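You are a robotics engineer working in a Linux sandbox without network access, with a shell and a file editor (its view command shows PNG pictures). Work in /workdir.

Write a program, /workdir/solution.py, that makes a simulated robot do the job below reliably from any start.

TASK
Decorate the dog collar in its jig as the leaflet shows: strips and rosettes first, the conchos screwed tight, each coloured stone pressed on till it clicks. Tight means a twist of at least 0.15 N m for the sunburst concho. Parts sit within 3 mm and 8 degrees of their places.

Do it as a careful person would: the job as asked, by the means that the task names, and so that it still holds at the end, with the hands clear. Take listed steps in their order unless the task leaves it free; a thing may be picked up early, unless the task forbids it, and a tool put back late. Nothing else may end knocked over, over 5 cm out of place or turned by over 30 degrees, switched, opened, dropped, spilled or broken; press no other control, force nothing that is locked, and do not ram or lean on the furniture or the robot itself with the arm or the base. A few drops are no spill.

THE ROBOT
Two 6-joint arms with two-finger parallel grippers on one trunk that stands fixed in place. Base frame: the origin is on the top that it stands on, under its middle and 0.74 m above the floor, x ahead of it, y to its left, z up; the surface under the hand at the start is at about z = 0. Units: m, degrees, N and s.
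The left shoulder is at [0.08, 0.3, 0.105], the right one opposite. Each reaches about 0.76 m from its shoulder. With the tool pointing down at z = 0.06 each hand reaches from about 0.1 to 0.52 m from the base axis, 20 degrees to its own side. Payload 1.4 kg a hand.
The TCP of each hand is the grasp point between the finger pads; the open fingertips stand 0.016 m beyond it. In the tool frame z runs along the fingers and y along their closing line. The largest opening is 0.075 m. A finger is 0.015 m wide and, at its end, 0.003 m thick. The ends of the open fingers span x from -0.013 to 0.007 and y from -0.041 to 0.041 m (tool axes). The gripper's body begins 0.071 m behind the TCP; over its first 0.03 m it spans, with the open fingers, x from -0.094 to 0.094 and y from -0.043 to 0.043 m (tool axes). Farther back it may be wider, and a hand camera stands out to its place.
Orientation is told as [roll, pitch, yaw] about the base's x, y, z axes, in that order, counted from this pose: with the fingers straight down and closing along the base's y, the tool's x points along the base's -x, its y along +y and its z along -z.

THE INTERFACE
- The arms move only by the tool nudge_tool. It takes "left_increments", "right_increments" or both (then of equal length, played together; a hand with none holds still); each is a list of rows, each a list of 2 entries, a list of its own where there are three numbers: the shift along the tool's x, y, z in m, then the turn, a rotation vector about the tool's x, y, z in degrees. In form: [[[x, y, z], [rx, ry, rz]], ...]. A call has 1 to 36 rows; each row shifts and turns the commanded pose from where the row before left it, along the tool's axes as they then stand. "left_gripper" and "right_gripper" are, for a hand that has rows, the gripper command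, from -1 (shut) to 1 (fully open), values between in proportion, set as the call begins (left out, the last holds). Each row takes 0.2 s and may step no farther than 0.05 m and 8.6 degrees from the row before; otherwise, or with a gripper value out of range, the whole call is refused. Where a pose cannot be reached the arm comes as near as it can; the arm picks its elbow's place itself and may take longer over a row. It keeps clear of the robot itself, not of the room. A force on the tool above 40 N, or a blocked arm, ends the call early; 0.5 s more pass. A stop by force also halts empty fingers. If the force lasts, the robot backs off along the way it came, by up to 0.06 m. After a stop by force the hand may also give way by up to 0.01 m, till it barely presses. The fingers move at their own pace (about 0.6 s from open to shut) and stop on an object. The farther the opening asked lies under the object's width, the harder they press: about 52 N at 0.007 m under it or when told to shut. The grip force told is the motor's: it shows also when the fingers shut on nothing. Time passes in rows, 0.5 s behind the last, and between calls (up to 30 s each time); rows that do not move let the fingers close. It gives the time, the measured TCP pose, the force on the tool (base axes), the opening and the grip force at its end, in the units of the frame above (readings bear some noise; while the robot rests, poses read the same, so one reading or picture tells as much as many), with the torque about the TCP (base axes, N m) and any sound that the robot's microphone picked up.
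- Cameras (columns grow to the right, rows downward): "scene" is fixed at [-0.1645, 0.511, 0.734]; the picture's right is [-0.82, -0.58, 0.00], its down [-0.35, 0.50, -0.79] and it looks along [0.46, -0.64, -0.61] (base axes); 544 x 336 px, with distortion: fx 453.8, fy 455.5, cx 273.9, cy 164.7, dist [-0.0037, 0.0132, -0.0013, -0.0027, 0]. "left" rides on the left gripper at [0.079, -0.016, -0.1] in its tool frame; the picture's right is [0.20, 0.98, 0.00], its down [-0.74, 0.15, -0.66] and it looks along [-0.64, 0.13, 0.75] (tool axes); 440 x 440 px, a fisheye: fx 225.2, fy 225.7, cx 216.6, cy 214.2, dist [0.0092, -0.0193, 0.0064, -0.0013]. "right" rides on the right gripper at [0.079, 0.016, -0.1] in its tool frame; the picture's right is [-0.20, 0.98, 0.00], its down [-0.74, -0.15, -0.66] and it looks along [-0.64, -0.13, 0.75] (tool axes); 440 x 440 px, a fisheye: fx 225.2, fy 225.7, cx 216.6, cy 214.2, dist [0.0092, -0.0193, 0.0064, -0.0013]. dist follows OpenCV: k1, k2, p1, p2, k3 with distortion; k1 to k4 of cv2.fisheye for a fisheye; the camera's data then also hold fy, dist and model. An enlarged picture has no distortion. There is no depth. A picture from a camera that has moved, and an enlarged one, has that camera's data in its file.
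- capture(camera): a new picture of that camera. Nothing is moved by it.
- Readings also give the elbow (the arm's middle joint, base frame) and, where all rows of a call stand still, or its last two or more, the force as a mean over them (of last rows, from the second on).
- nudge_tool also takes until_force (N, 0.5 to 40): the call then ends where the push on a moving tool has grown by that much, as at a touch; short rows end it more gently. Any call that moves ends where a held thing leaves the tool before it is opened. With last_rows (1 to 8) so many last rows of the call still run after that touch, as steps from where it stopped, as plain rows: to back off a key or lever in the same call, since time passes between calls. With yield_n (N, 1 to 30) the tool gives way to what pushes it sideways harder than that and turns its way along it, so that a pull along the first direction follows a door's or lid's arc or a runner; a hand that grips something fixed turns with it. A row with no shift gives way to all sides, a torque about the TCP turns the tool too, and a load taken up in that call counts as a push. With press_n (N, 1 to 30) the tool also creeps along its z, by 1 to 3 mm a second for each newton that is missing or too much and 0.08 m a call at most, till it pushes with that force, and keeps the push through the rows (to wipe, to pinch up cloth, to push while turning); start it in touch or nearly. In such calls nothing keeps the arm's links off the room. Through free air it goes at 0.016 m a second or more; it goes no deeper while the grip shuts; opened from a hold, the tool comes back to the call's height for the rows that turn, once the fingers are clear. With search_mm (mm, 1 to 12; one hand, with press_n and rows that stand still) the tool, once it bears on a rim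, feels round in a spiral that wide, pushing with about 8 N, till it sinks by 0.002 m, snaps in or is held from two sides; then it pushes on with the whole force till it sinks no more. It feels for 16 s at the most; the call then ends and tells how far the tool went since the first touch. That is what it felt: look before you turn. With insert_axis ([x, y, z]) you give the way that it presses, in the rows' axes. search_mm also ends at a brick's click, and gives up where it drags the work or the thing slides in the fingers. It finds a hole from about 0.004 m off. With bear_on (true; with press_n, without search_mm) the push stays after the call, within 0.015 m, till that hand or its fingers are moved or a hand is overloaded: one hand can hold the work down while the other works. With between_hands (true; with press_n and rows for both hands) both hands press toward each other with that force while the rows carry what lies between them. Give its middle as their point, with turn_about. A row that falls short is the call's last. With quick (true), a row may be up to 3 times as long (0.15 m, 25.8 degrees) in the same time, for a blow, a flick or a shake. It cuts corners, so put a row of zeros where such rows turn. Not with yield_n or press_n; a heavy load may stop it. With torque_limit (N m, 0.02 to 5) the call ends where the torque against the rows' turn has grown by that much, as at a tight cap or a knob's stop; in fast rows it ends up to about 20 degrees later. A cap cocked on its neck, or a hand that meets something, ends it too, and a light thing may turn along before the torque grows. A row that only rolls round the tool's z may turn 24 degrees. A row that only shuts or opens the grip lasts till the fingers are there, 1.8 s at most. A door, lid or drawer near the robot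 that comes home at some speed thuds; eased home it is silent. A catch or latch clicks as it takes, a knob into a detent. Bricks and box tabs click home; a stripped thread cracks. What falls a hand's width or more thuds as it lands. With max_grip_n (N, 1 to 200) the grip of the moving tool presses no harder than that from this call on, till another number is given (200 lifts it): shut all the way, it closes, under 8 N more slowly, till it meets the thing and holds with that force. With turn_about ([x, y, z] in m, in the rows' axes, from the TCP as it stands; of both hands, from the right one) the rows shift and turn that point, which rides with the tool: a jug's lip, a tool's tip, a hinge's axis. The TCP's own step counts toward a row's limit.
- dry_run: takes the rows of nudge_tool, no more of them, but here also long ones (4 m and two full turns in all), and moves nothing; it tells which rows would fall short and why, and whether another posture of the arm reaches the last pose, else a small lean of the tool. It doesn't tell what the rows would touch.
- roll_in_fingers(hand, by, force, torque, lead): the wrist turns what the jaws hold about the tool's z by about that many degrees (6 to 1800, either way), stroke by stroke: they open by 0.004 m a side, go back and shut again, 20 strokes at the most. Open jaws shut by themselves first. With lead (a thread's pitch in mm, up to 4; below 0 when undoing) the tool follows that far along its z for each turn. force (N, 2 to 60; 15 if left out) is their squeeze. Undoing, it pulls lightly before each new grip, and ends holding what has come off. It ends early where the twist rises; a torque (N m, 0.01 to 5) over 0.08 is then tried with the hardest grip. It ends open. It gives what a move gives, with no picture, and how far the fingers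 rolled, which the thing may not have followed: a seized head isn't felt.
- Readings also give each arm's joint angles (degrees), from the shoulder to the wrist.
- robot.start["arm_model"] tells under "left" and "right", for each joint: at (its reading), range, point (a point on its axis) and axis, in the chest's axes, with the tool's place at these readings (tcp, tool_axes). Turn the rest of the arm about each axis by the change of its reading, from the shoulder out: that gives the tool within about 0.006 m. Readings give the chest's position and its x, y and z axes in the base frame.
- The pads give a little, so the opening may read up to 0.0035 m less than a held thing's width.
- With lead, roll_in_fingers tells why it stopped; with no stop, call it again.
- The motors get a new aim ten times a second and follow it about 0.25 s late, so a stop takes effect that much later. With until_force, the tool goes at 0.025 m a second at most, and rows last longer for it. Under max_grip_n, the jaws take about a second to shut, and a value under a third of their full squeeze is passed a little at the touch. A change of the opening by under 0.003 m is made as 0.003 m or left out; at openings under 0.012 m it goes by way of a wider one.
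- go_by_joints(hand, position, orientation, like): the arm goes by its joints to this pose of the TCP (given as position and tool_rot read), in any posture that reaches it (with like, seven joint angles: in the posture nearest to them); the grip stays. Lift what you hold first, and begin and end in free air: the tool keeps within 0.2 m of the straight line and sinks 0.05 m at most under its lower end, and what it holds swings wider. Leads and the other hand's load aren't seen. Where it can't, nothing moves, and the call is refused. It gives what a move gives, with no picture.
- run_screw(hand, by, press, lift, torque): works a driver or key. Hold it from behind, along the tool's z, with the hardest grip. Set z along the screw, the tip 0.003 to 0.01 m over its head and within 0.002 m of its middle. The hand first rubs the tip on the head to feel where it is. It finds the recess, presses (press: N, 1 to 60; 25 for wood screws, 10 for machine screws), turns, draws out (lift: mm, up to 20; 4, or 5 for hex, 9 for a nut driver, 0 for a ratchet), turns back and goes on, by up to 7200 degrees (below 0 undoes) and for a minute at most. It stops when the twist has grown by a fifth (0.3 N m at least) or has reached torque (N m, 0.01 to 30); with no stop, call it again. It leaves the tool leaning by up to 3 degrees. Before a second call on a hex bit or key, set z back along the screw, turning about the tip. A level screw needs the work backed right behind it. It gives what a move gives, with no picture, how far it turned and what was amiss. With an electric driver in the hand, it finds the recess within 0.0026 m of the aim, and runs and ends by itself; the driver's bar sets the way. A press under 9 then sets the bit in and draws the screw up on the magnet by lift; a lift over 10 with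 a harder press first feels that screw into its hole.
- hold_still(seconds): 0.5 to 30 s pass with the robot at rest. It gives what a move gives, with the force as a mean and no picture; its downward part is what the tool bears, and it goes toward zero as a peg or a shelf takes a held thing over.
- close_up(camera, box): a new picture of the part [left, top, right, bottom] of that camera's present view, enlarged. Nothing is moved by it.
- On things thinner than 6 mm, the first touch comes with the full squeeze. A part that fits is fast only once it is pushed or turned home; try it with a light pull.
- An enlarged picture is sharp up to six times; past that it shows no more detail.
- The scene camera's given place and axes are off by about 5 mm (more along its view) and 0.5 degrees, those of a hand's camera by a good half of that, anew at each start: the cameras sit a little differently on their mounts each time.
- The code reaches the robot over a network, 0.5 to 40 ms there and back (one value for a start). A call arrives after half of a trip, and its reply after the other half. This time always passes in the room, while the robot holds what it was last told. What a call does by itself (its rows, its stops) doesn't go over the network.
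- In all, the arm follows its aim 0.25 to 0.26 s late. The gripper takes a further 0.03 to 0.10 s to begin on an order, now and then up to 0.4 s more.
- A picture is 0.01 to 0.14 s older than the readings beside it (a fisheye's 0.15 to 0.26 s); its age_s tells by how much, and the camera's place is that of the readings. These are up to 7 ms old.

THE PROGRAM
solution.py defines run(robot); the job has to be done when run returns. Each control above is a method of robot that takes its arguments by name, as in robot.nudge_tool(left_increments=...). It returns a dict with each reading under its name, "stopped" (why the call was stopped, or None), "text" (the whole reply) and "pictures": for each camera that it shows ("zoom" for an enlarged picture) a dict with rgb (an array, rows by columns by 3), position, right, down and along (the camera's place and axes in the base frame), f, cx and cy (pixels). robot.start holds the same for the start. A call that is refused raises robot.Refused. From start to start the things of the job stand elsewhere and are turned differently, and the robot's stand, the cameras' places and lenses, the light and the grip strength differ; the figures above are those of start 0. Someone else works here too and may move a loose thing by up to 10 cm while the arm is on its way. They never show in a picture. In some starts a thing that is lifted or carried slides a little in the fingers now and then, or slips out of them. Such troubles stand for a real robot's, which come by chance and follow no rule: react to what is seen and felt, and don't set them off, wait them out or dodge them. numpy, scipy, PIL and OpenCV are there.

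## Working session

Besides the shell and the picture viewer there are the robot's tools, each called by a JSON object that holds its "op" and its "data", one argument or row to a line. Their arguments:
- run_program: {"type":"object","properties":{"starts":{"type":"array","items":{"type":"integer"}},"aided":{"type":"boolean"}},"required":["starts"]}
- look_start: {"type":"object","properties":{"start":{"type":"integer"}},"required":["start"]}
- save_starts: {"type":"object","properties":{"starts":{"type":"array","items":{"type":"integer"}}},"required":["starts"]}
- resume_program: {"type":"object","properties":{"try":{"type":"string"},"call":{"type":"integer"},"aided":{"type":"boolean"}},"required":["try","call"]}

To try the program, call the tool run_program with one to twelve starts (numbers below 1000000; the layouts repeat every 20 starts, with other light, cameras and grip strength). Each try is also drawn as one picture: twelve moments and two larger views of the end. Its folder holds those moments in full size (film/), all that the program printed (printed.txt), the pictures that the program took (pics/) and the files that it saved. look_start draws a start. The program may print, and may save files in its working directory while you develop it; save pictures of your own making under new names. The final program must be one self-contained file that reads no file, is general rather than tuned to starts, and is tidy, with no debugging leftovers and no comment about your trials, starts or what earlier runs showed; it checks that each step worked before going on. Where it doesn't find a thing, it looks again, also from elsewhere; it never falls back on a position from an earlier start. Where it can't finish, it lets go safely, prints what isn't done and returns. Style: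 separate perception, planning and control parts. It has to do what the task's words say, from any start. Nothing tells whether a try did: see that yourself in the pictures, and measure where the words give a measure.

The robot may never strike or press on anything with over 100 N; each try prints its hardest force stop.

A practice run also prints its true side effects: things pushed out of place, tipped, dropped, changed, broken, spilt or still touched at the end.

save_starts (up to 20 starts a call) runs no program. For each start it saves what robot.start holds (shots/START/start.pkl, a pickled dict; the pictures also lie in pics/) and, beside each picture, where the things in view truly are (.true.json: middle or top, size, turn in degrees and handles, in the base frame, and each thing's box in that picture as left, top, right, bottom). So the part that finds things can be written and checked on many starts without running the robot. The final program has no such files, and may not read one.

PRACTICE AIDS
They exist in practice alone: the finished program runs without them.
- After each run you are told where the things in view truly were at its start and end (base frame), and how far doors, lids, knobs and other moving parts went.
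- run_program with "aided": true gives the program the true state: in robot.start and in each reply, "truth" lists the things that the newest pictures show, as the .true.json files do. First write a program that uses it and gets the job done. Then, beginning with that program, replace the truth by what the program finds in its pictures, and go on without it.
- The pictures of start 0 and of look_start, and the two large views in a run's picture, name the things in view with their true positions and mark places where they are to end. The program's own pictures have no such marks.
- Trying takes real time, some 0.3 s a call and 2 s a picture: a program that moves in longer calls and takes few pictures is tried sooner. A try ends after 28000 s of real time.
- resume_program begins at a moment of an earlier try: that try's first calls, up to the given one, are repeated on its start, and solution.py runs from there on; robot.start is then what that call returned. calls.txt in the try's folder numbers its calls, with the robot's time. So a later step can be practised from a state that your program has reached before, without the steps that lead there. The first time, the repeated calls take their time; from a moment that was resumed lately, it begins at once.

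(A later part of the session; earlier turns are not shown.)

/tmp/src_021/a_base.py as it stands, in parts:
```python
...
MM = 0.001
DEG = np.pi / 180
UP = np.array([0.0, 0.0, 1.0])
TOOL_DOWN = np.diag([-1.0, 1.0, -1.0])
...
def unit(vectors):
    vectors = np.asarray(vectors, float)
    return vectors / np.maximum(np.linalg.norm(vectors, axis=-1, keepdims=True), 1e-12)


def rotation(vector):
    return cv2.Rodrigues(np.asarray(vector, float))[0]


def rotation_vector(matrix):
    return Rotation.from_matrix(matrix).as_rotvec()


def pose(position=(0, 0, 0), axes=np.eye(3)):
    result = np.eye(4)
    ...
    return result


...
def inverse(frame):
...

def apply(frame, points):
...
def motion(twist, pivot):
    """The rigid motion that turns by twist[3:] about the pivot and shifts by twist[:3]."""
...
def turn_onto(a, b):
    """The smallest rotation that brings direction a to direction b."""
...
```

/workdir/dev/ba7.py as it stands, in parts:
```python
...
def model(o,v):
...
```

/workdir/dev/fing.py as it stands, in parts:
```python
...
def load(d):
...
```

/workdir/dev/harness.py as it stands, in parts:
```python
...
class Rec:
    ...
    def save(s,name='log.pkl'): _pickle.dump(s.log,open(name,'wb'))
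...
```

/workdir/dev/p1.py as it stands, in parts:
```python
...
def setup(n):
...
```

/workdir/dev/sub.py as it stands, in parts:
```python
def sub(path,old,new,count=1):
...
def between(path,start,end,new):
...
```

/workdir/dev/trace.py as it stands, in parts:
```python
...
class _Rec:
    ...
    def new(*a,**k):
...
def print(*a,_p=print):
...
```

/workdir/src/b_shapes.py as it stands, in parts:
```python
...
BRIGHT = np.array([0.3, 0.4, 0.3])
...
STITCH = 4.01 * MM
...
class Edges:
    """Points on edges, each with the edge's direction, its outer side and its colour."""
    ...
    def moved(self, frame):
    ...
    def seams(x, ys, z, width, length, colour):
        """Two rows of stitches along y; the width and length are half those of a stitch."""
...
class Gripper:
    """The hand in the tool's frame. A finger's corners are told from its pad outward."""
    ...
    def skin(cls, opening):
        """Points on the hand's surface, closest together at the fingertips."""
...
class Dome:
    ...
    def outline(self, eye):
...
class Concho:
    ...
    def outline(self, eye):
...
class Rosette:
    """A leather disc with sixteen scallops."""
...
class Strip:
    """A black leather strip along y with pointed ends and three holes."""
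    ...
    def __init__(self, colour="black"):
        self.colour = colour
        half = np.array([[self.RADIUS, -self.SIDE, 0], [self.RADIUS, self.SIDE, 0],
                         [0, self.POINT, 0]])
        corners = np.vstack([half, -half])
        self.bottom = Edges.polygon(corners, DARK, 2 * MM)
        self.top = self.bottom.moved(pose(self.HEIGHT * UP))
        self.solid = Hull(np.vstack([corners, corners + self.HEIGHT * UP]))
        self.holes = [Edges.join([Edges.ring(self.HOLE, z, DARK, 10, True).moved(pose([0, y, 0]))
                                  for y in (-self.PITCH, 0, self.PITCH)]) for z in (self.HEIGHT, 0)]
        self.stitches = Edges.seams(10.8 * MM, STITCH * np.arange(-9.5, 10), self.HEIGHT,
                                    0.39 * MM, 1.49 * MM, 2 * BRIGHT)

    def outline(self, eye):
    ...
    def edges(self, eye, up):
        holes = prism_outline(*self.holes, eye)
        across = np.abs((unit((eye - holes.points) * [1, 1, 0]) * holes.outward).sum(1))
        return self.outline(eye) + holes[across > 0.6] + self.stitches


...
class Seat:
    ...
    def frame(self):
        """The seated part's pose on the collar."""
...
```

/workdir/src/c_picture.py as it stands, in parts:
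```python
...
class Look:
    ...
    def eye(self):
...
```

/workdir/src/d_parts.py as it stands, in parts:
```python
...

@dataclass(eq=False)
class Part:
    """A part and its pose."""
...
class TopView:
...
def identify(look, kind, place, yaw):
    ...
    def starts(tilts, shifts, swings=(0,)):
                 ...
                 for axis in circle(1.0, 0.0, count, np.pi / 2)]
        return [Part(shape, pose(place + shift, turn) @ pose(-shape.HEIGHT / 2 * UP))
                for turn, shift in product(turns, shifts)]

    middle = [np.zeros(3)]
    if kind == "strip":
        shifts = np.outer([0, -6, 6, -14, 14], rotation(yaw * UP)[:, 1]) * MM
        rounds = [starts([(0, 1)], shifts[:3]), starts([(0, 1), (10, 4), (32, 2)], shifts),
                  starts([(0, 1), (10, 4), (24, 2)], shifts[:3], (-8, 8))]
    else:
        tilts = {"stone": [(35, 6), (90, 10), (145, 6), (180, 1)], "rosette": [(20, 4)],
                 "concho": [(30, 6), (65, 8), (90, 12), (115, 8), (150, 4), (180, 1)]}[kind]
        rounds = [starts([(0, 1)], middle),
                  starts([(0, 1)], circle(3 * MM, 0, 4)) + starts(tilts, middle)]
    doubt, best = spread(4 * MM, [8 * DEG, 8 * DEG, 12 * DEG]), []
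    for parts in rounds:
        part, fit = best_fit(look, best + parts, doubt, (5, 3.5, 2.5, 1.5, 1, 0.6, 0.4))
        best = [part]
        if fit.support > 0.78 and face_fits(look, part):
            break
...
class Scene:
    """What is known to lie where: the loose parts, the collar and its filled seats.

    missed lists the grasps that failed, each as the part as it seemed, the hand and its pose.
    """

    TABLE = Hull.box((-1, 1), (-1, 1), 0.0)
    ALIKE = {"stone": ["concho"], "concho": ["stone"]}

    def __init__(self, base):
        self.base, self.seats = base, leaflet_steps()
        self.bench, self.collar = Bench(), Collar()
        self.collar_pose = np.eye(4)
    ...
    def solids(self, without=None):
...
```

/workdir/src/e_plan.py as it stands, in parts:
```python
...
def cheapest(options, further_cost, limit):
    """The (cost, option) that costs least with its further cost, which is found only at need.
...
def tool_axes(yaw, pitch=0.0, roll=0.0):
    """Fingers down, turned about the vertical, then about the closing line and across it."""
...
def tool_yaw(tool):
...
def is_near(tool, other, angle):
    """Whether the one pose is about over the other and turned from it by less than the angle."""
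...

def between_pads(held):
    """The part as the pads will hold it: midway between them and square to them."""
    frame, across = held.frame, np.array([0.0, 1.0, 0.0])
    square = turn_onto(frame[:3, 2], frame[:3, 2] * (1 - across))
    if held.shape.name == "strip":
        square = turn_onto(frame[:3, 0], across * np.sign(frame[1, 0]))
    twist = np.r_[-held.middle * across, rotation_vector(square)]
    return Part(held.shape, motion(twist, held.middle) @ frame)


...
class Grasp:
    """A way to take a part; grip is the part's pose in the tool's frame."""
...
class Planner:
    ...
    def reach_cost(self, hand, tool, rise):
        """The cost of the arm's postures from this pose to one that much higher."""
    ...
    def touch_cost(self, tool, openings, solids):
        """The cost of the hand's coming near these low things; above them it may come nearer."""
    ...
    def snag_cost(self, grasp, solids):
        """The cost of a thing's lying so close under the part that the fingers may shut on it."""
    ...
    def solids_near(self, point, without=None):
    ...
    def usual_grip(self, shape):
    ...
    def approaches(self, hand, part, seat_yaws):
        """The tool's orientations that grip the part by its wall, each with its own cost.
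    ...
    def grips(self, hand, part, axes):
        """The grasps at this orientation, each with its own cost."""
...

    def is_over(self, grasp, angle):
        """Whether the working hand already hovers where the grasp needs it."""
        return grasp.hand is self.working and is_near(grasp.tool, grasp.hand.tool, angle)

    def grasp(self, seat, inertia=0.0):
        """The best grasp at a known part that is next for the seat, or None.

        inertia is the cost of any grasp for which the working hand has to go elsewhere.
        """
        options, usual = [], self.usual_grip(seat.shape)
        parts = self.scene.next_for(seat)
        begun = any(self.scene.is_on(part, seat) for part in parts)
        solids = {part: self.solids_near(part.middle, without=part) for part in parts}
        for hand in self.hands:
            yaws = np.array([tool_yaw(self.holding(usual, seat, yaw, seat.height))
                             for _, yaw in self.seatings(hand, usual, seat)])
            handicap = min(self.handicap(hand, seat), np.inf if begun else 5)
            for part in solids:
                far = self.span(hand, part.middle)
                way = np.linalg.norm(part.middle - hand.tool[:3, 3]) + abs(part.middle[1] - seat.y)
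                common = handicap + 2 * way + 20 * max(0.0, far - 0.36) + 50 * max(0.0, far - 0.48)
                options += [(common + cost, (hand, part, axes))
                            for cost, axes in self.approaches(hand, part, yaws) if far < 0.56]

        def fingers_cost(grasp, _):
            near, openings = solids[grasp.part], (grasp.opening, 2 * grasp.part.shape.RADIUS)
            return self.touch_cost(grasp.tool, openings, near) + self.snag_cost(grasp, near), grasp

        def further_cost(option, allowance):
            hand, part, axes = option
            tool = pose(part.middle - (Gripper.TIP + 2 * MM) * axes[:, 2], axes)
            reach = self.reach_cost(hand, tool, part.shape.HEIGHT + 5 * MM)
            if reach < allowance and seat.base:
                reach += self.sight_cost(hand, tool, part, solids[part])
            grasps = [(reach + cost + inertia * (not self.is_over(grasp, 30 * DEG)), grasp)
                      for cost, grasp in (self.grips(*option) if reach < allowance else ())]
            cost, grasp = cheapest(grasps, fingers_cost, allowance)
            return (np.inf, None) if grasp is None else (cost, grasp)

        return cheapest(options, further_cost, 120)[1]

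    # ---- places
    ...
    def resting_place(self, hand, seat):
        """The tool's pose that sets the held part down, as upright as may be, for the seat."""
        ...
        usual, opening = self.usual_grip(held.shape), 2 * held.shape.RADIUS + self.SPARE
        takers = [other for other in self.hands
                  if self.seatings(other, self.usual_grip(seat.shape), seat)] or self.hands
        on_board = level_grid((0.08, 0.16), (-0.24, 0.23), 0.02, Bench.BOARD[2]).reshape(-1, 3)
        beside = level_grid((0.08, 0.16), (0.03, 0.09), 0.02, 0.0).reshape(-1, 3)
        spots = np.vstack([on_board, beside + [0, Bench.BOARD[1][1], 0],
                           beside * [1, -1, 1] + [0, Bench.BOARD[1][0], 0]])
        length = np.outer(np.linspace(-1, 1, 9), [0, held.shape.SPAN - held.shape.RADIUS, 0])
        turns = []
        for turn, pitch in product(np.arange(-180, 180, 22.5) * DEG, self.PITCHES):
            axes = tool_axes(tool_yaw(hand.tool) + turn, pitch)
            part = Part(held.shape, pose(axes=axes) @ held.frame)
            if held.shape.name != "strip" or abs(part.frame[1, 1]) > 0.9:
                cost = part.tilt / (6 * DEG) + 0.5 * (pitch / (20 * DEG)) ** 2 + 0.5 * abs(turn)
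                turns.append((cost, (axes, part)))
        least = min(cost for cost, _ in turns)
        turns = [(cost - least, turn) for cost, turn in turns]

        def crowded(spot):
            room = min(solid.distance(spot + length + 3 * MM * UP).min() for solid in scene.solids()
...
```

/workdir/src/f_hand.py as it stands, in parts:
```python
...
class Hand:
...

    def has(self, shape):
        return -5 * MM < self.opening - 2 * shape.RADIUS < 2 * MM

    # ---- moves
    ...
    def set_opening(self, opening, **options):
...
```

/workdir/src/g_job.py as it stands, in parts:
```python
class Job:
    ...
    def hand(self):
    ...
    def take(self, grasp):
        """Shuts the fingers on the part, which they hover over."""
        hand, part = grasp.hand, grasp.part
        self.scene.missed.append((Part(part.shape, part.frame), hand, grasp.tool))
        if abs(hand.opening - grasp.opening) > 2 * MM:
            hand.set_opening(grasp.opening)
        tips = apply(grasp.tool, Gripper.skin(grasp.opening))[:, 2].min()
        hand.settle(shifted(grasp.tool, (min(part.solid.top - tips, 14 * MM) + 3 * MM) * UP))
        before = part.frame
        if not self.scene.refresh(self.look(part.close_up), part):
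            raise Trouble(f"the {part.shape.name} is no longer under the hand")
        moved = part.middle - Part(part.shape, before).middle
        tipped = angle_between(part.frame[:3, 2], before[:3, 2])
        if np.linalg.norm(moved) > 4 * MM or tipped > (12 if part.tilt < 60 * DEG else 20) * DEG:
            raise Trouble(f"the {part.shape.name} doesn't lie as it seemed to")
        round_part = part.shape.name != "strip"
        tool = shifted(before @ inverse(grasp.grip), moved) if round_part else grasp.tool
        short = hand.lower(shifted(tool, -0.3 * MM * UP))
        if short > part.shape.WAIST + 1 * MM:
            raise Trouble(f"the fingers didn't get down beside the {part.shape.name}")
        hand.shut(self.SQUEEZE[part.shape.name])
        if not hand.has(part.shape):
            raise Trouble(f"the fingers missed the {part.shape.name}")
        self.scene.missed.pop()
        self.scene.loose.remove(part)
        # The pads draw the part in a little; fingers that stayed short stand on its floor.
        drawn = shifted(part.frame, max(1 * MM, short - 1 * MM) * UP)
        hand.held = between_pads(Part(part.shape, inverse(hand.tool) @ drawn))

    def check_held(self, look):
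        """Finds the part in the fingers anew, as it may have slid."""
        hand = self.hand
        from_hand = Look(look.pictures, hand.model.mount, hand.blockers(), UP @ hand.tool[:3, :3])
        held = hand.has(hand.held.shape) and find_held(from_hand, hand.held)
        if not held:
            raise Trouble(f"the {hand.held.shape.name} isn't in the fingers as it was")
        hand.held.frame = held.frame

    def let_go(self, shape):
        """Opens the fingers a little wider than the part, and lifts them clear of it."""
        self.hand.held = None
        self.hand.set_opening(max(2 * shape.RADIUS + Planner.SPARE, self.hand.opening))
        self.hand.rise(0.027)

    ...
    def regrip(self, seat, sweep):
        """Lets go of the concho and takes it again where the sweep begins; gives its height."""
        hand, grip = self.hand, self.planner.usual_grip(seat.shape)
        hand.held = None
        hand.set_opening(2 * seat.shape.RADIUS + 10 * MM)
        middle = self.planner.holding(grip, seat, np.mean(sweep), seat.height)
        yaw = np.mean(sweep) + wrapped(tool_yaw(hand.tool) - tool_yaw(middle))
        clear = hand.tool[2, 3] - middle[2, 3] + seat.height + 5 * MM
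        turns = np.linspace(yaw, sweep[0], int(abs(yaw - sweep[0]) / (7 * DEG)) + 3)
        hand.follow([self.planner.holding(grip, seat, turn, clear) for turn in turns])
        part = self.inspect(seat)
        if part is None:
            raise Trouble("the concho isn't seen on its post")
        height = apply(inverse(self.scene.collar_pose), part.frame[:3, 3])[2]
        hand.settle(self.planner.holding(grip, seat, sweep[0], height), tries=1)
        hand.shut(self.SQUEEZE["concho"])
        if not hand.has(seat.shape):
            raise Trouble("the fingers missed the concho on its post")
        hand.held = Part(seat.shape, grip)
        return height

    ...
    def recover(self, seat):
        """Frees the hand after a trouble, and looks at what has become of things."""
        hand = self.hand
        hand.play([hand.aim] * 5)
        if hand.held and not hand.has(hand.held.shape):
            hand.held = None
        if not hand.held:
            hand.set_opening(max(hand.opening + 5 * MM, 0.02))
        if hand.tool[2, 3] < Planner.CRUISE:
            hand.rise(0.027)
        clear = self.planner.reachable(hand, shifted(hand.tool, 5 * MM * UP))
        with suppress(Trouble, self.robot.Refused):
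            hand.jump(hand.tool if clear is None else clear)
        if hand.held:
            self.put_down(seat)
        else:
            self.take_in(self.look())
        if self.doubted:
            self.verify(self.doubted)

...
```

View /workdir/pics/m1.png

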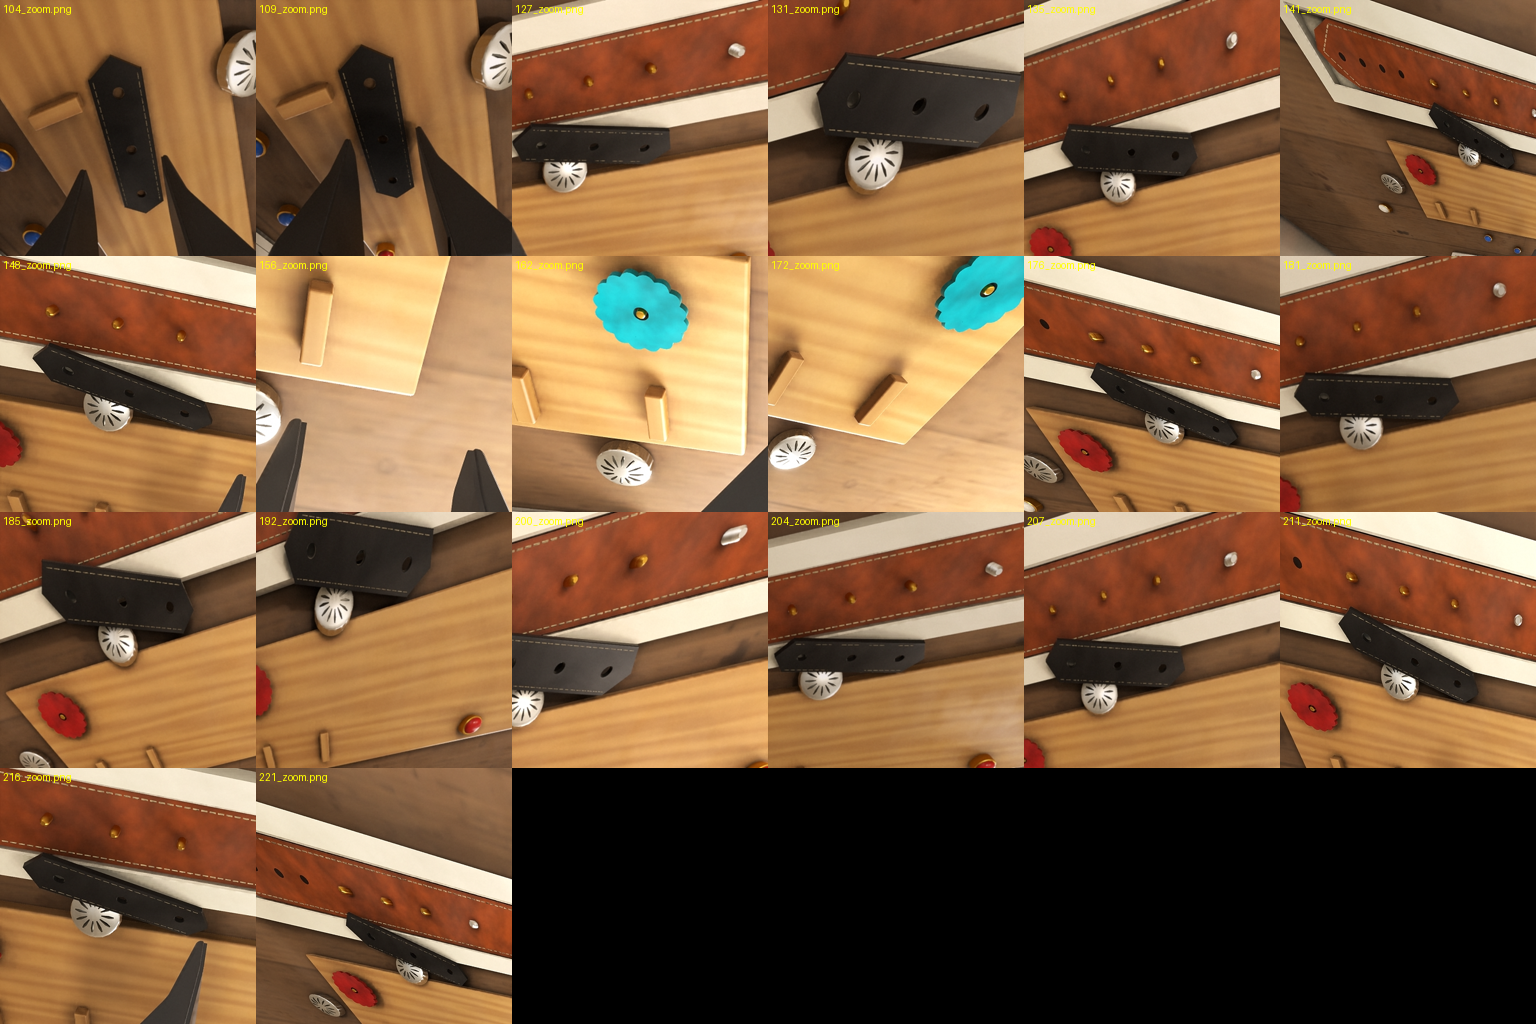

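```bash
cd /workdir/dev && cat > p4.py <<'EOF'
from p1 import *
P,S,hands=setup(14); seats=S.seats
seat=seats[1]; S.filled=seats[:1]; others=[p for p in S.loose if p.shape.name!='strip']
def _d(T): return '%s %s'%((T[:3,3]/MM).round(1),np.round(Rotation.from_matrix(T[:3,:3]@TOOL_DOWN).as_euler('ZYX',degrees=True)).astype(int))
for (x,z,tilt) in [(2.9,21.0,30),(6.3,19.7,24),(4.5,20.3,27)]:
    p=Part(Strip(),pose(np.array([x,-128,z])*MM,rotation([0,tilt*DEG,0]))); S.loose=others+[p]; h=hands[1]
    near=P.solids_near(p.middle,without=p)
    print('low corners',apply(p.frame,np.array([[12.86,0,0],[12.86,0,3]])*MM)/MM)
    for roll in (0,0.1,0.25,0.4):
        axes=tool_axes(np.pi/2,0,roll); res=[]
        for c,g in P.grips(h,p,axes):
            tc=P.touch_cost(g.tool,(g.opening,2*p.shape.RADIUS),near); sc=P.snag_cost(g,near)
            res.append((c+tc+sc,c,tc,sc,g))
        t,c,tc,sc,g=min(res,key=lambda r:r[0])
        sk=abs(axes[:,1]@p.frame[:3,2])
        print(tilt,roll,'skew %.2f cost %.1f | grip %.1f touch %.1f snag %.0f'%(sk,100*sk**2+5*roll,c,tc,sc),_d(g.tool),round(g.opening/MM,1),'tips',apply(g.tool,Gripper.skin(g.opening))[:,2].min()/MM)
EOF
python3 p4.py
```

```text
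low corners [[  14.04 -128.     14.57]
 [  15.54 -128.     17.17]]
30 0 skew 0.50 cost 25.0 | grip 1.6 touch 16.7 snag 0 [   3.6 -128.    31.3] [90  0  0] 35.7 tips 15.069038105676661
30 0.1 skew 0.41 cost 17.4 | grip 2.4 touch 20.7 snag 0 [   4.7 -128.    32.4] [90  0  6] 31.7 tips 14.360561267854923
30 0.25 skew 0.27 cost 8.6 | grip 2.4 touch 16.3 snag 0 [   6.6 -128.    33.9] [90  0 14] 31.7 tips 13.491143453347297
30 0.4 skew 0.12 cost 3.5 | grip 0.8 touch 21.3 snag 0 [   8.7 -128.    34.2] [90  0 23] 31.7 tips 11.928520896310134
low corners [[  18.05 -128.     14.47]
 [  19.27 -128.     17.21]]
24 0 skew 0.41 cost 16.5 | grip 1.6 touch 17.0 snag 0 [   6.9 -128.    31.2] [90  0  0] 35.7 tips 15.039684956509113
24 0.1 skew 0.31 cost 10.3 | grip 2.4 touch 24.0 snag 8 [   8.  -128.    32.4] [90  0  6] 31.7 tips 14.379958574646922
24 0.25 skew 0.17 cost 4.1 | grip 2.4 touch 33.7 snag 8 [  10.2 -128.    33.9] [90  0 14] 31.7 tips 13.53486896578971
24 0.4 skew 0.02 cost 2.0 | grip 2.4 touch 43.3 snag 8 [  12.8 -128.    35. ] [90  0 23] 31.7 tips 12.765433679034265
low corners [[  15.96 -128.     14.46]
 [  17.32 -128.     17.13]]
27 0 skew 0.45 cost 20.6 | grip 1.6 touch 17.4 snag 0 [   5.2 -128.    31.2] [90  0  0] 35.7 tips 14.998191959631985
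27 0.1 skew 0.36 cost 13.7 | grip 2.4 touch 24.7 snag 8 [   6.3 -128.    32.3] [90  0  6] 31.7 tips 14.315729973840073
27 0.25 skew 0.22 cost 6.1 | grip 2.4 touch 30.0 snag 0 [   8.3 -128.    33.8] [90  0 14] 31.7 tips 13.461090654466847
27 0.4 skew 0.07 cost 2.5 | grip 2.4 touch 28.0 snag 0 [  10.8 -128.    35. ] [90  0 23] 31.7 tips 12.712130935773763
```

```bash
cd /workdir && python3 - <<'EOF'
from PIL import Image, ImageDraw
import glob, numpy as np, pickle, cv2, os
ks=[]
f=open('runs/033_start214/looks.pkl','rb')
while True:
    try: ks.append(pickle.load(f))
    except EOFError: break
sel=[k for k in ks if k['n'] in (247,250,260,303,307,344)]
im=Image.new('RGB',(1500,1000))
for i,k in enumerate(sel[:6]):
    p=cv2.imdecode(k['pics'][-1]['rgb'],1)
    p=(255*(p/255.)**0.55).astype(np.uint8)
    q=Image.fromarray(p).resize((500,500)); ImageDraw.Draw(q).text((3,3),str(k['n']))
    im.paste(q,(500*(i%3),500*(i//3)))
im.save('pics/m1.png')
EOF
grep -h "GRASP strip" runs/03[03]_*/verbose.txt runs/028*/verbose.txt | grep -v " t0'" | grep -v None | awk -F"'" '{print $4, $6, $7}' | cut -c1-130 | sort -k7 | awk 'NR%2==0' | head -40; sed -n 1,200p src/c_picture.py | grep -n "class Fit" -A28
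```

```text
black strip [140.9 139.1  15.4] t10 [140.3 126.0  33.7] [-92  -9   0] , 0.0357, 1.3) 0.3s
black strip [140.9 140.1  15.4] t10 [140.3 127.0  33.8] [-92 -10   0] , 0.0357, 1.5) 0.1s
black strip [141.0 141.9  15.7] t9 [141.4 152.3  30.2] [-92  -9   0] , 0.0357, 1.9) 0.2s
black strip [143.1 140.1  15.2] t9 [143.2 150.5  29.6] [-90  -9   0] , 0.0357, 4.9) 0.7s
black strip [143.6 102.2  12.8] t6 [143.9 100.6  28.5] [-82   6   0] , 0.0357, 2.3) 0.1s
black strip [150.1 141.8  10.6] t3 [146.5 156.8  26.7] [103  -2   0] , 0.0357, 3.8) 0.1s
black strip [150.5 143.0  16.8] t11 [149.7 135.4  34.2] [84  0  0] , 0.0357, 6.0) 0.2s
black strip [ 148.4 -186.2   16.1] t1 [ 148.4 -186.4   32.0] [96 -1  0] , 0.0357, 0.7) 0.1s
black strip [ 155.9 -181.1   16.1] t1 [ 155.9 -181.2   32.0] [90 -1  0] , 0.0357, 1.0) 0.7s
black strip [ 129.4 -121.1   22.1] t16 [ 130.2 -116.8   37.5] [79 16  0] , 0.0357, 2.0) 0.4s
black strip [   7.1 -127.8   19.0] t18 [   7.6 -103.8   32.1] [90  0  0] , 0.0357, 45.9) 34.0s
black strip [   5.9 -120.1   19.6] t19 [   1.9 -136.1   35.1] [ 91   0 -14] , 0.0317, 4.5) 0.9s
black strip [   6.2 -127.9   19.7] t24 [   7.9 -135.9   32.2] [90  0  6] , 0.0317, 69.3) 15.1s
black strip [   6.2 -128.0   19.7] t24 [   8.0 -120.1   32.4] [-90   0  -6] , 0.0317, 65.8) 13.7s
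black strip [   6.4 -128.7   19.6] t24 [   8.2 -120.7   32.3] [-90   0  -6] , 0.0317, 66.3) 13.8s
black strip [   6.6 -128.5   19.6] t24 [   8.4 -104.5   32.7] [-90   0  -6] , 0.0317, 54.9) 16.4s
black strip [   2.4 -138.7   20.7] t30 [   8.5 -162.7   34.9] [90  0 23] , 0.0317, 24.7) 12.4s
black strip [   2.7 -127.1   20.9] t30 [   8.7 -127.1   34.5] [90  0 23] , 0.0317, 27.2) 7.3s
black strip [   2.9 -128.0   21.1] t30 [   8.9 -128.0   34.6] [90  0 23] , 0.0317, 27.3) 8.0s
black strip [ 135.2 -129.3   13.5] t6 [ 135.2 -127.6   29.0] [87  6  0] , 0.0357, 1.1) 0.1s
black strip [ 139.7 -129.8   13.9] t6 [ 139.8 -128.1   29.7] [87  6  0] , 0.0357, 0.5) 0.2s
black strip [ 146.4 -129.9   14.0] t6 [ 146.4 -128.2   29.8] [88  6  0] , 0.0357, 1.0) 0.1s
black strip [ 141.7 -129.2   13.7] t7 [ 141.7 -127.5   29.4] [87  6  0] , 0.0357, 1.5) 0.1s
128:class Fit:
129-    """A rigid motion that lays a shape on the pictures, and how well they bear it out."""
130-
131-    motion: np.ndarray
132-    information: np.ndarray
133-    in_view: int
134-    matched: int
135-
136-    @property
137-    def support(self):
138-        return self.matched / max(self.in_view, 1)
139-
140-    @property
141-    def score(self):
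142-        """The support, with less credit to a shape of which little is in view."""
143-        return self.matched / (self.in_view + 20)
144-
145-
146-def fit_edges(looks, edges_from, pivot, covariance, reaches):
147-    """Moves a shape till its edges, as edges_from(eye) gives them, meet those in the looks.
148-
149-    The covariance is that of the shape's twist about the pivot beforehand; the reaches
150-    tell, round by round, how far from its place an edge is sought.
151-    """
152-    prior, twist = np.linalg.inv(covariance), np.zeros(6)
153-    for reach in reaches:
154-        moved = motion(twist, pivot)
155-        rows = np.vstack([look.measure(edges_from(apply(inverse(moved), look.eye)).moved(moved),
156-                                       reach, apply(moved, pivot)) for look in looks])
```

View /workdir/pics/m1.png

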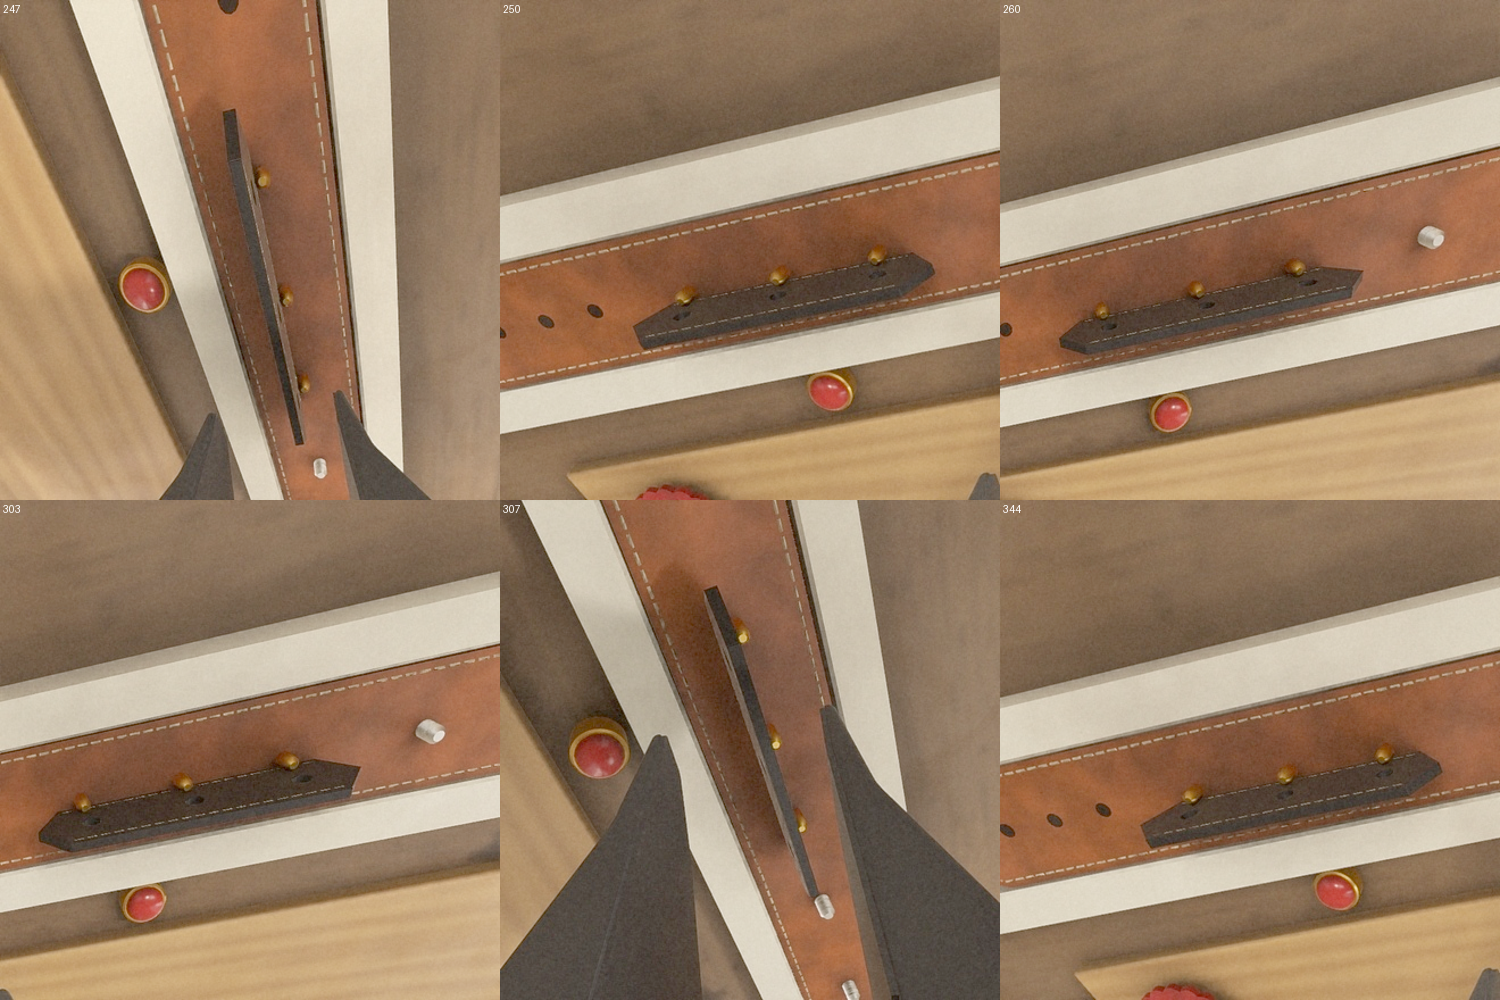

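```bash
cd /workdir/dev && cp -r ../src old/src_033 && python3 - <<'EOF'
from sub import *
sub('b','''        self.stitches = Edges.seams(10.8 * MM, STITCH * np.arange(-9.5, 10), self.HEIGHT,
                                    0.39 * MM, 1.49 * MM, 2 * BRIGHT)
''','''        self.stitches = Edges.seams(10.8 * MM, STITCH * np.arange(-9.5, 10), 0.0,
                                    0.39 * MM, 1.49 * MM, 2 * BRIGHT)
''')
sub('b','''        return self.outline(eye) + holes[across > 0.6] + self.stitches
''','''        stitches = self.stitches.moved(pose(self.HEIGHT * (eye[2] > 0) * UP))
        return self.outline(eye) + holes[across > 0.6] + stitches
''')
sub('d','''                  starts([(0, 1), (10, 4), (24, 2)], shifts[:3], (-8, 8))]
''','''                  starts([(0, 1), (10, 4), (24, 2)], shifts[:3], (-8, 8)),
                  starts([(52, 2), (72, 2), (89, 2)], shifts[:3])]
''')
sub('d','''        tilts = {"stone": [(35, 6), (90, 10), (145, 6), (180, 1)], "rosette": [(20, 4)],
''','''        tilts = {"stone": [(35, 6), (90, 10), (145, 6), (180, 1)], "rosette": [(20, 4), (50, 6)],
''')
sub('d','''    missed lists the grasps that failed, each as the part as it seemed, the hand and its pose.
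''','''    missed lists the grasps that didn't end with a release: the part, the hand and its pose.
''')
between('e','def between_pads(held):','@dataclass','''def by_faces(grip):
    """Whether the pads meet the faces of a part with this pose in the tool's frame."""
    return abs(grip[1, 2]) > 0.6


def between_pads(held):
    """The part as the pads will hold it: midway between them and square to them."""
    frame, across = held.frame, np.array([0.0, 1.0, 0.0])
    if by_faces(frame):
        square = turn_onto(frame[:3, 2], across * np.sign(frame[1, 2]))
    elif held.shape.name == "strip":
        square = turn_onto(frame[:3, 0], across * np.sign(frame[1, 0]))
    else:
        square = turn_onto(frame[:3, 2], frame[:3, 2] * (1 - across))
    twist = np.r_[-held.middle * across, rotation_vector(square)]
    return Part(held.shape, motion(twist, held.middle) @ frame)


''')
sub('e','''    def is_over(self, grasp, angle):''','''    def pinches(self, hand, part):
        """The grasps at the faces of a leaning strip or rosette, each with its own cost.

        The fingers straddle its upper edge and, as they shut, swing it about its lower one.
        """
        shape, strip = part.shape, part.shape.name == "strip"
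        normal = part.frame[:3, 2] * np.copysign(1, part.frame[2, 2])
        uphill = part.frame[:3, 0] * part.frame[2, 0] if strip else UP - normal * normal[2]
        if np.linalg.norm(uphill) < 0.22:
            return
        uphill = unit(uphill)
        hinge, misses = np.cross(uphill, normal), self.scene.misses(part)
        foot, upper = (part.middle + side * shape.RADIUS * uphill for side in (-1, 1))
        for slope, side, pitch, along in product((58, 72, 108, 122), (1, -1), (0, -12, 12),
                                                 (0, -16, 16, -28, 28) if strip else (0,)):
            swing = slope * DEG - np.arcsin(uphill[2])
            rising, across = np.array([uphill, side * normal]) @ rotation(-swing * hinge)
            axes = np.c_[np.cross(rising, across), across, -rising] @ rotation([0, pitch * DEG, 0])
            tip = foot + 1.3 * shape.RADIUS * rising
            level = unit(across * [1, 1, 0])
            reach = max(abs((upper - tip) @ across) + 3.5 * MM,
                        (abs((upper - tip) @ level) + 3.5 * MM) / (across @ level))
            tool = pose(tip + along * MM * hinge - Gripper.TIP * axes[:, 2], axes)
            grip = inverse(tool) @ part.frame
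            face_on = abs(unit(hand.model.mount[:3, 3] - grip[:3, 3]) @ grip[:3, 2])
            if abs(swing) < 48 * DEG and face_on > 0.33 and 2 * reach < Gripper.FULL_OPENING:
                cost = 12 / (1 + len(misses)) + abs(along) / 16 + abs(pitch) / 12 + 4 * sum(
                    is_near(tool, missed, 20 * DEG) for _, missed in misses)
                yield cost, Grasp(hand, part, grip, 2 * reach)

    def is_over(self, grasp, angle):''')
sub('e','''        options, usual = [], self.usual_grip(seat.shape)
''','''        options, pinches, usual = [], [], self.usual_grip(seat.shape)
''')
sub('e','''                            for cost, axes in self.approaches(hand, part, yaws) if far < 0.56]

        def fingers_cost(grasp, _):
            near, openings = solids[grasp.part], (grasp.opening, 2 * grasp.part.shape.RADIUS)
            return self.touch_cost(grasp.tool, openings, near) + self.snag_cost(grasp, near), grasp
''','''                            for cost, axes in self.approaches(hand, part, yaws) if far < 0.56]
                if part.shape.name in ("strip", "rosette"):
                    pinches += [(common + cost + inertia * (not self.is_over(grasp, 30 * DEG)), grasp)
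                                for cost, grasp in self.pinches(hand, part)]

        def fingers_cost(grasp, _):
            near, openings = solids[grasp.part], (grasp.opening, 2 * grasp.part.shape.RADIUS)
            return self.touch_cost(grasp.tool, openings, near) + self.snag_cost(grasp, near), grasp

        def pinch_cost(grasp, _):
            openings = np.linspace(grasp.part.shape.HEIGHT, grasp.opening, 4)
            return (self.touch_cost(grasp.tool, openings, solids[grasp.part])
                    + self.reach_cost(grasp.hand, grasp.tool, 0.02)), grasp
''')
sub('e','''        return cheapest(options, further_cost, 120)[1]
''','''        limit, pinch = cheapest(pinches, pinch_cost, 120)
        return cheapest(options, further_cost, limit)[1] or pinch
''')
sub('e','''        turns = []
        for turn, pitch in product(np.arange(-180, 180, 22.5) * DEG, self.PITCHES):
            axes = tool_axes(tool_yaw(hand.tool) + turn, pitch)
''','''        turns, rolls = [], (-0.55, -0.3, 0.3, 0.55) if by_faces(held.frame) else (0.0,)
        for turn, pitch, roll in product(np.arange(-180, 180, 22.5) * DEG, self.PITCHES, rolls):
            axes = tool_axes(tool_yaw(hand.tool) + turn, pitch, roll)
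''')
sub('f','''    def has(self, shape):
        return -5 * MM < self.opening - 2 * shape.RADIUS < 2 * MM
''','''    def has(self, shape, grip):
        """Whether the fingers stand as far apart as a part in that grip would keep them."""
        width = shape.HEIGHT if by_faces(grip) else 2 * shape.RADIUS
        return max(width - 5 * MM, 1.2 * MM) < self.opening < width + 2 * MM
''')
sub('g','if not hand.has(part.shape):','if not hand.has(part.shape, grasp.grip):')
sub('g','''        self.scene.missed.pop()
''','')
sub('g','held = hand.has(hand.held.shape) and','held = hand.has(hand.held.shape, hand.held.frame) and')
sub('g','if not hand.has(seat.shape):','if not hand.has(seat.shape, grip):')
sub('g','if hand.held and not hand.has(hand.held.shape):','if hand.held and not hand.has(hand.held.shape, hand.held.frame):')
sub('g','''        self.hand.held = None
        self.hand.set_opening(max(2''','''        self.hand.held = None
        self.scene.missed.pop()
        self.hand.set_opening(max(2''')
EOF
cat > p4.py <<'EOF'
from p1 import *
P,S,hands=setup(14); seats=S.seats
seat=seats[1]; S.filled=seats[:1]; others=[p for p in S.loose if p.shape.name not in('strip',)]
def _d(T): return '%s %s'%((T[:3,3]/MM).round(1),np.round(Rotation.from_matrix(T[:3,:3]@TOOL_DOWN).as_euler('ZYX',degrees=True)).astype(int))
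for (x,y,z,tilt,sh) in [(2.9,-128,21.0,30,Strip()),(6.3,-128,19.7,24,Strip()),(-6.3,-128,19.7,-24,Strip()),(2.5,-128,27.2,89,Strip()),(45,-50,12,55,Strip()),(47,-50,13,17,Strip()),(52,-50,17,65,Rosette('teal'))]:
    p=Part(sh,pose(np.array([x,y,z])*MM,rotation([0,tilt*DEG,0]))); S.loose=others+[p]; S.missed=[]
    if sh.name=='rosette': seat=seats[2]; S.filled=seats[:2]; S.loose=[q for q in S.loose if q is p or q.shape.name!='rosette']
    for k in range(2):
        t=time.time(); g=P.grasp(seat); c=P.last_cost; dt=time.time()-t
        h=g.hand; h.held=between_pads(Part(sh,g.grip)); S.loose.remove(p); t=time.time()
        T=P.resting_place(h,seat); S.loose.append(p)
        print((x,tilt),h.name,'faces' if by_faces(g.grip) else 'wall',_d(g.tool),'open %.0f tips %.1f cost %.1f %.0fs'%(g.opening/MM,apply(g.tool,Gripper.skin(g.opening))[:,2].min()/MM,c,dt),'->',T is not None and (_d(T),round(Part(sh,T@h.held.frame).tilt/DEG),round(P.last_cost,1),round(time.time()-t)),flush=True)
        h.held=None; S.missed.append((p,h,g.tool))
EOF
python3 p4.py
```

```text
(2.9, 30) right faces [  -2.6 -128.    43.6] [ 90   0 -32] open 40 tips 17.7 cost 12.4 3s -> ('[ 129.7 -320.7   30. ] [ 68   0 -32]', 58, np.float64(0.8), 1)
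(2.9, 30) right faces [  -2.4 -131.3   43.3] [-84  10  33] open 40 tips 16.8 cost 7.4 1s -> ('[ 129.3 -328.2   36.9] [-67   0  32]', 58, np.float64(0.8), 1)
(6.3, 24) right faces [   1.3 -128.    43.6] [ 90   0 -32] open 43 tips 16.9 cost 13.4 3s -> ('[ 129.3 -320.6   30.6] [ 68   0 -32]', 58, np.float64(0.8), 0)
(6.3, 24) right faces [   1.3 -144.    43.6] [ 90   0 -32] open 43 tips 16.9 cost 7.4 1s -> ('[ 123.2 -335.4   30.6] [ 68   0 -32]', 58, np.float64(0.8), 0)
(-6.3, -24) right faces [  -1.3 -128.    43.6] [90  0 32] open 43 tips 16.9 cost 14.4 2s -> ('[ 129.3 -329.4   30.6] [-67   0  32]', 58, np.float64(0.8), 1)
(-6.3, -24) right faces [  -1.5 -131.3   43.3] [-96  10 -33] open 43 tips 16.0 cost 8.4 1s -> ('[ 128.9 -321.8   37.4] [ 68   0 -32]', 58, np.float64(0.8), 1)
(2.5, 89) right faces [ -13.1 -128.    42.1] [ 90   0 -32] open 33 tips 17.9 cost 12.4 0s -> ('[ 129.5 -320.7   30.2] [ 68   0 -32]', 58, np.float64(0.8), 0)
(2.5, 89) right faces [  14.3 -128.    45.5] [-90   0 -18] open 24 tips 25.5 cost 6.4 0s -> ('[ 130.1 -329.1   29.3] [-67   0  32]', 58, np.float64(0.8), 1)
(45, 55) right faces [ 43.6 -81.3  33.1] [-86  11  18] open 28 tips 11.9 cost 49.8 0s -> ('[ 137.5 -354.7   41. ] [-67   0  32]', 58, np.float64(0.8), 1)
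(45, 55) right faces [ 43.6 -81.3  33.1] [-86  11  18] open 28 tips 11.9 cost 47.8 0s -> ('[ 137.5 -354.7   41. ] [-67   0  32]', 58, np.float64(0.8), 1)
(47, 17) right wall [ 51.1 -50.   28.8] [90  0 14] open 36 tips 7.9 cost 7.9 4s -> ('[ 140.  -325.    16.3] [-67   0   0]', 0, np.float64(0.8), 0)
(47, 17) right wall [ 51.1 -58.   28.8] [90  0 14] open 36 tips 7.9 cost 12.2 4s -> ('[ 136.9 -317.6   16.3] [-67   0   0]', 0, np.float64(0.8), 0)
(52, 65) right faces [ 73.4 -50.   38.9] [90  0 18] open 57 tips 13.8 cost 12.8 0s -> ('[  80.  -311.2   38.9] [  0   0 -32]', 58, np.float64(0.9), 1)
(52, 65) right faces [ 73.3 -53.3  38.5] [-94  11 -18] open 57 tips 12.8 cost 7.8 0s -> ('[  77.8 -338.7   38.4] [ 0  0 32]', 58, np.float64(0.9), 1)
```

```bash
cd /workdir/dev && cat b5.py | head -30; sed -n 40,110p common.py | grep -n "^def " 
```

```text
from common import *
# held part overlay: b5.py RUN n...
A=stream(sys.argv[1]); ims=[]
for n in map(int,sys.argv[2:]):
    i=min(range(len(A)),key=lambda i:abs(A[i]['n']-n)); k=A[i]; l=hand_look(k)
    nxt=A[i+1] if A[i+1]['held'] else k
    p=Part(SH(*nxt['held'][:2]),nxt['held'][2]); up=UP@(k['camera']@inverse(k['mount']))[:3,:3]
    ims.append(show2(l,-1,p.edges(l.eye,up),p.middle,(p.middle,p.shape.SPAN+0.012),600,label=str(k['n'])))
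sheet(ims,2)
4:def sheet(ims,cols,name='/workdir/pics/m1.png'):
7:def measure_idx(look,edges,reach,pivot):
15:def bundle(items,make,v0,sd,reaches,names=None):
41:def stream(run):
48:def SH(name,colour): return {'strip':Strip,'concho':Concho,'rosette':Rosette,'stone':Stone}[name](colour)
49:def pics_of(k): return [mkpic(dict(d,rgb=cv2.imdecode(d['rgb'],1))) for d in k['pics']]
50:def blockers_of(k): return [(s,inverse(k['mount'])) for s in Gripper.fingers(k['opening'])+[Gripper.BODY]]
51:def look_of(k,held=True):
55:def hand_look(k): return Look(pics_of(k),k['mount'],blockers_of(k))
56:def show2(look,i,edges,pivot,crop,size,reach=0.2*MM,label=None):
66:def origin(run): return np.r_[ORG[int(run.split('start')[-1])%20],0]
67:def runs(p): return [d.split('/')[-1] for d in sorted(glob.glob('/workdir/runs/'+p))]
```

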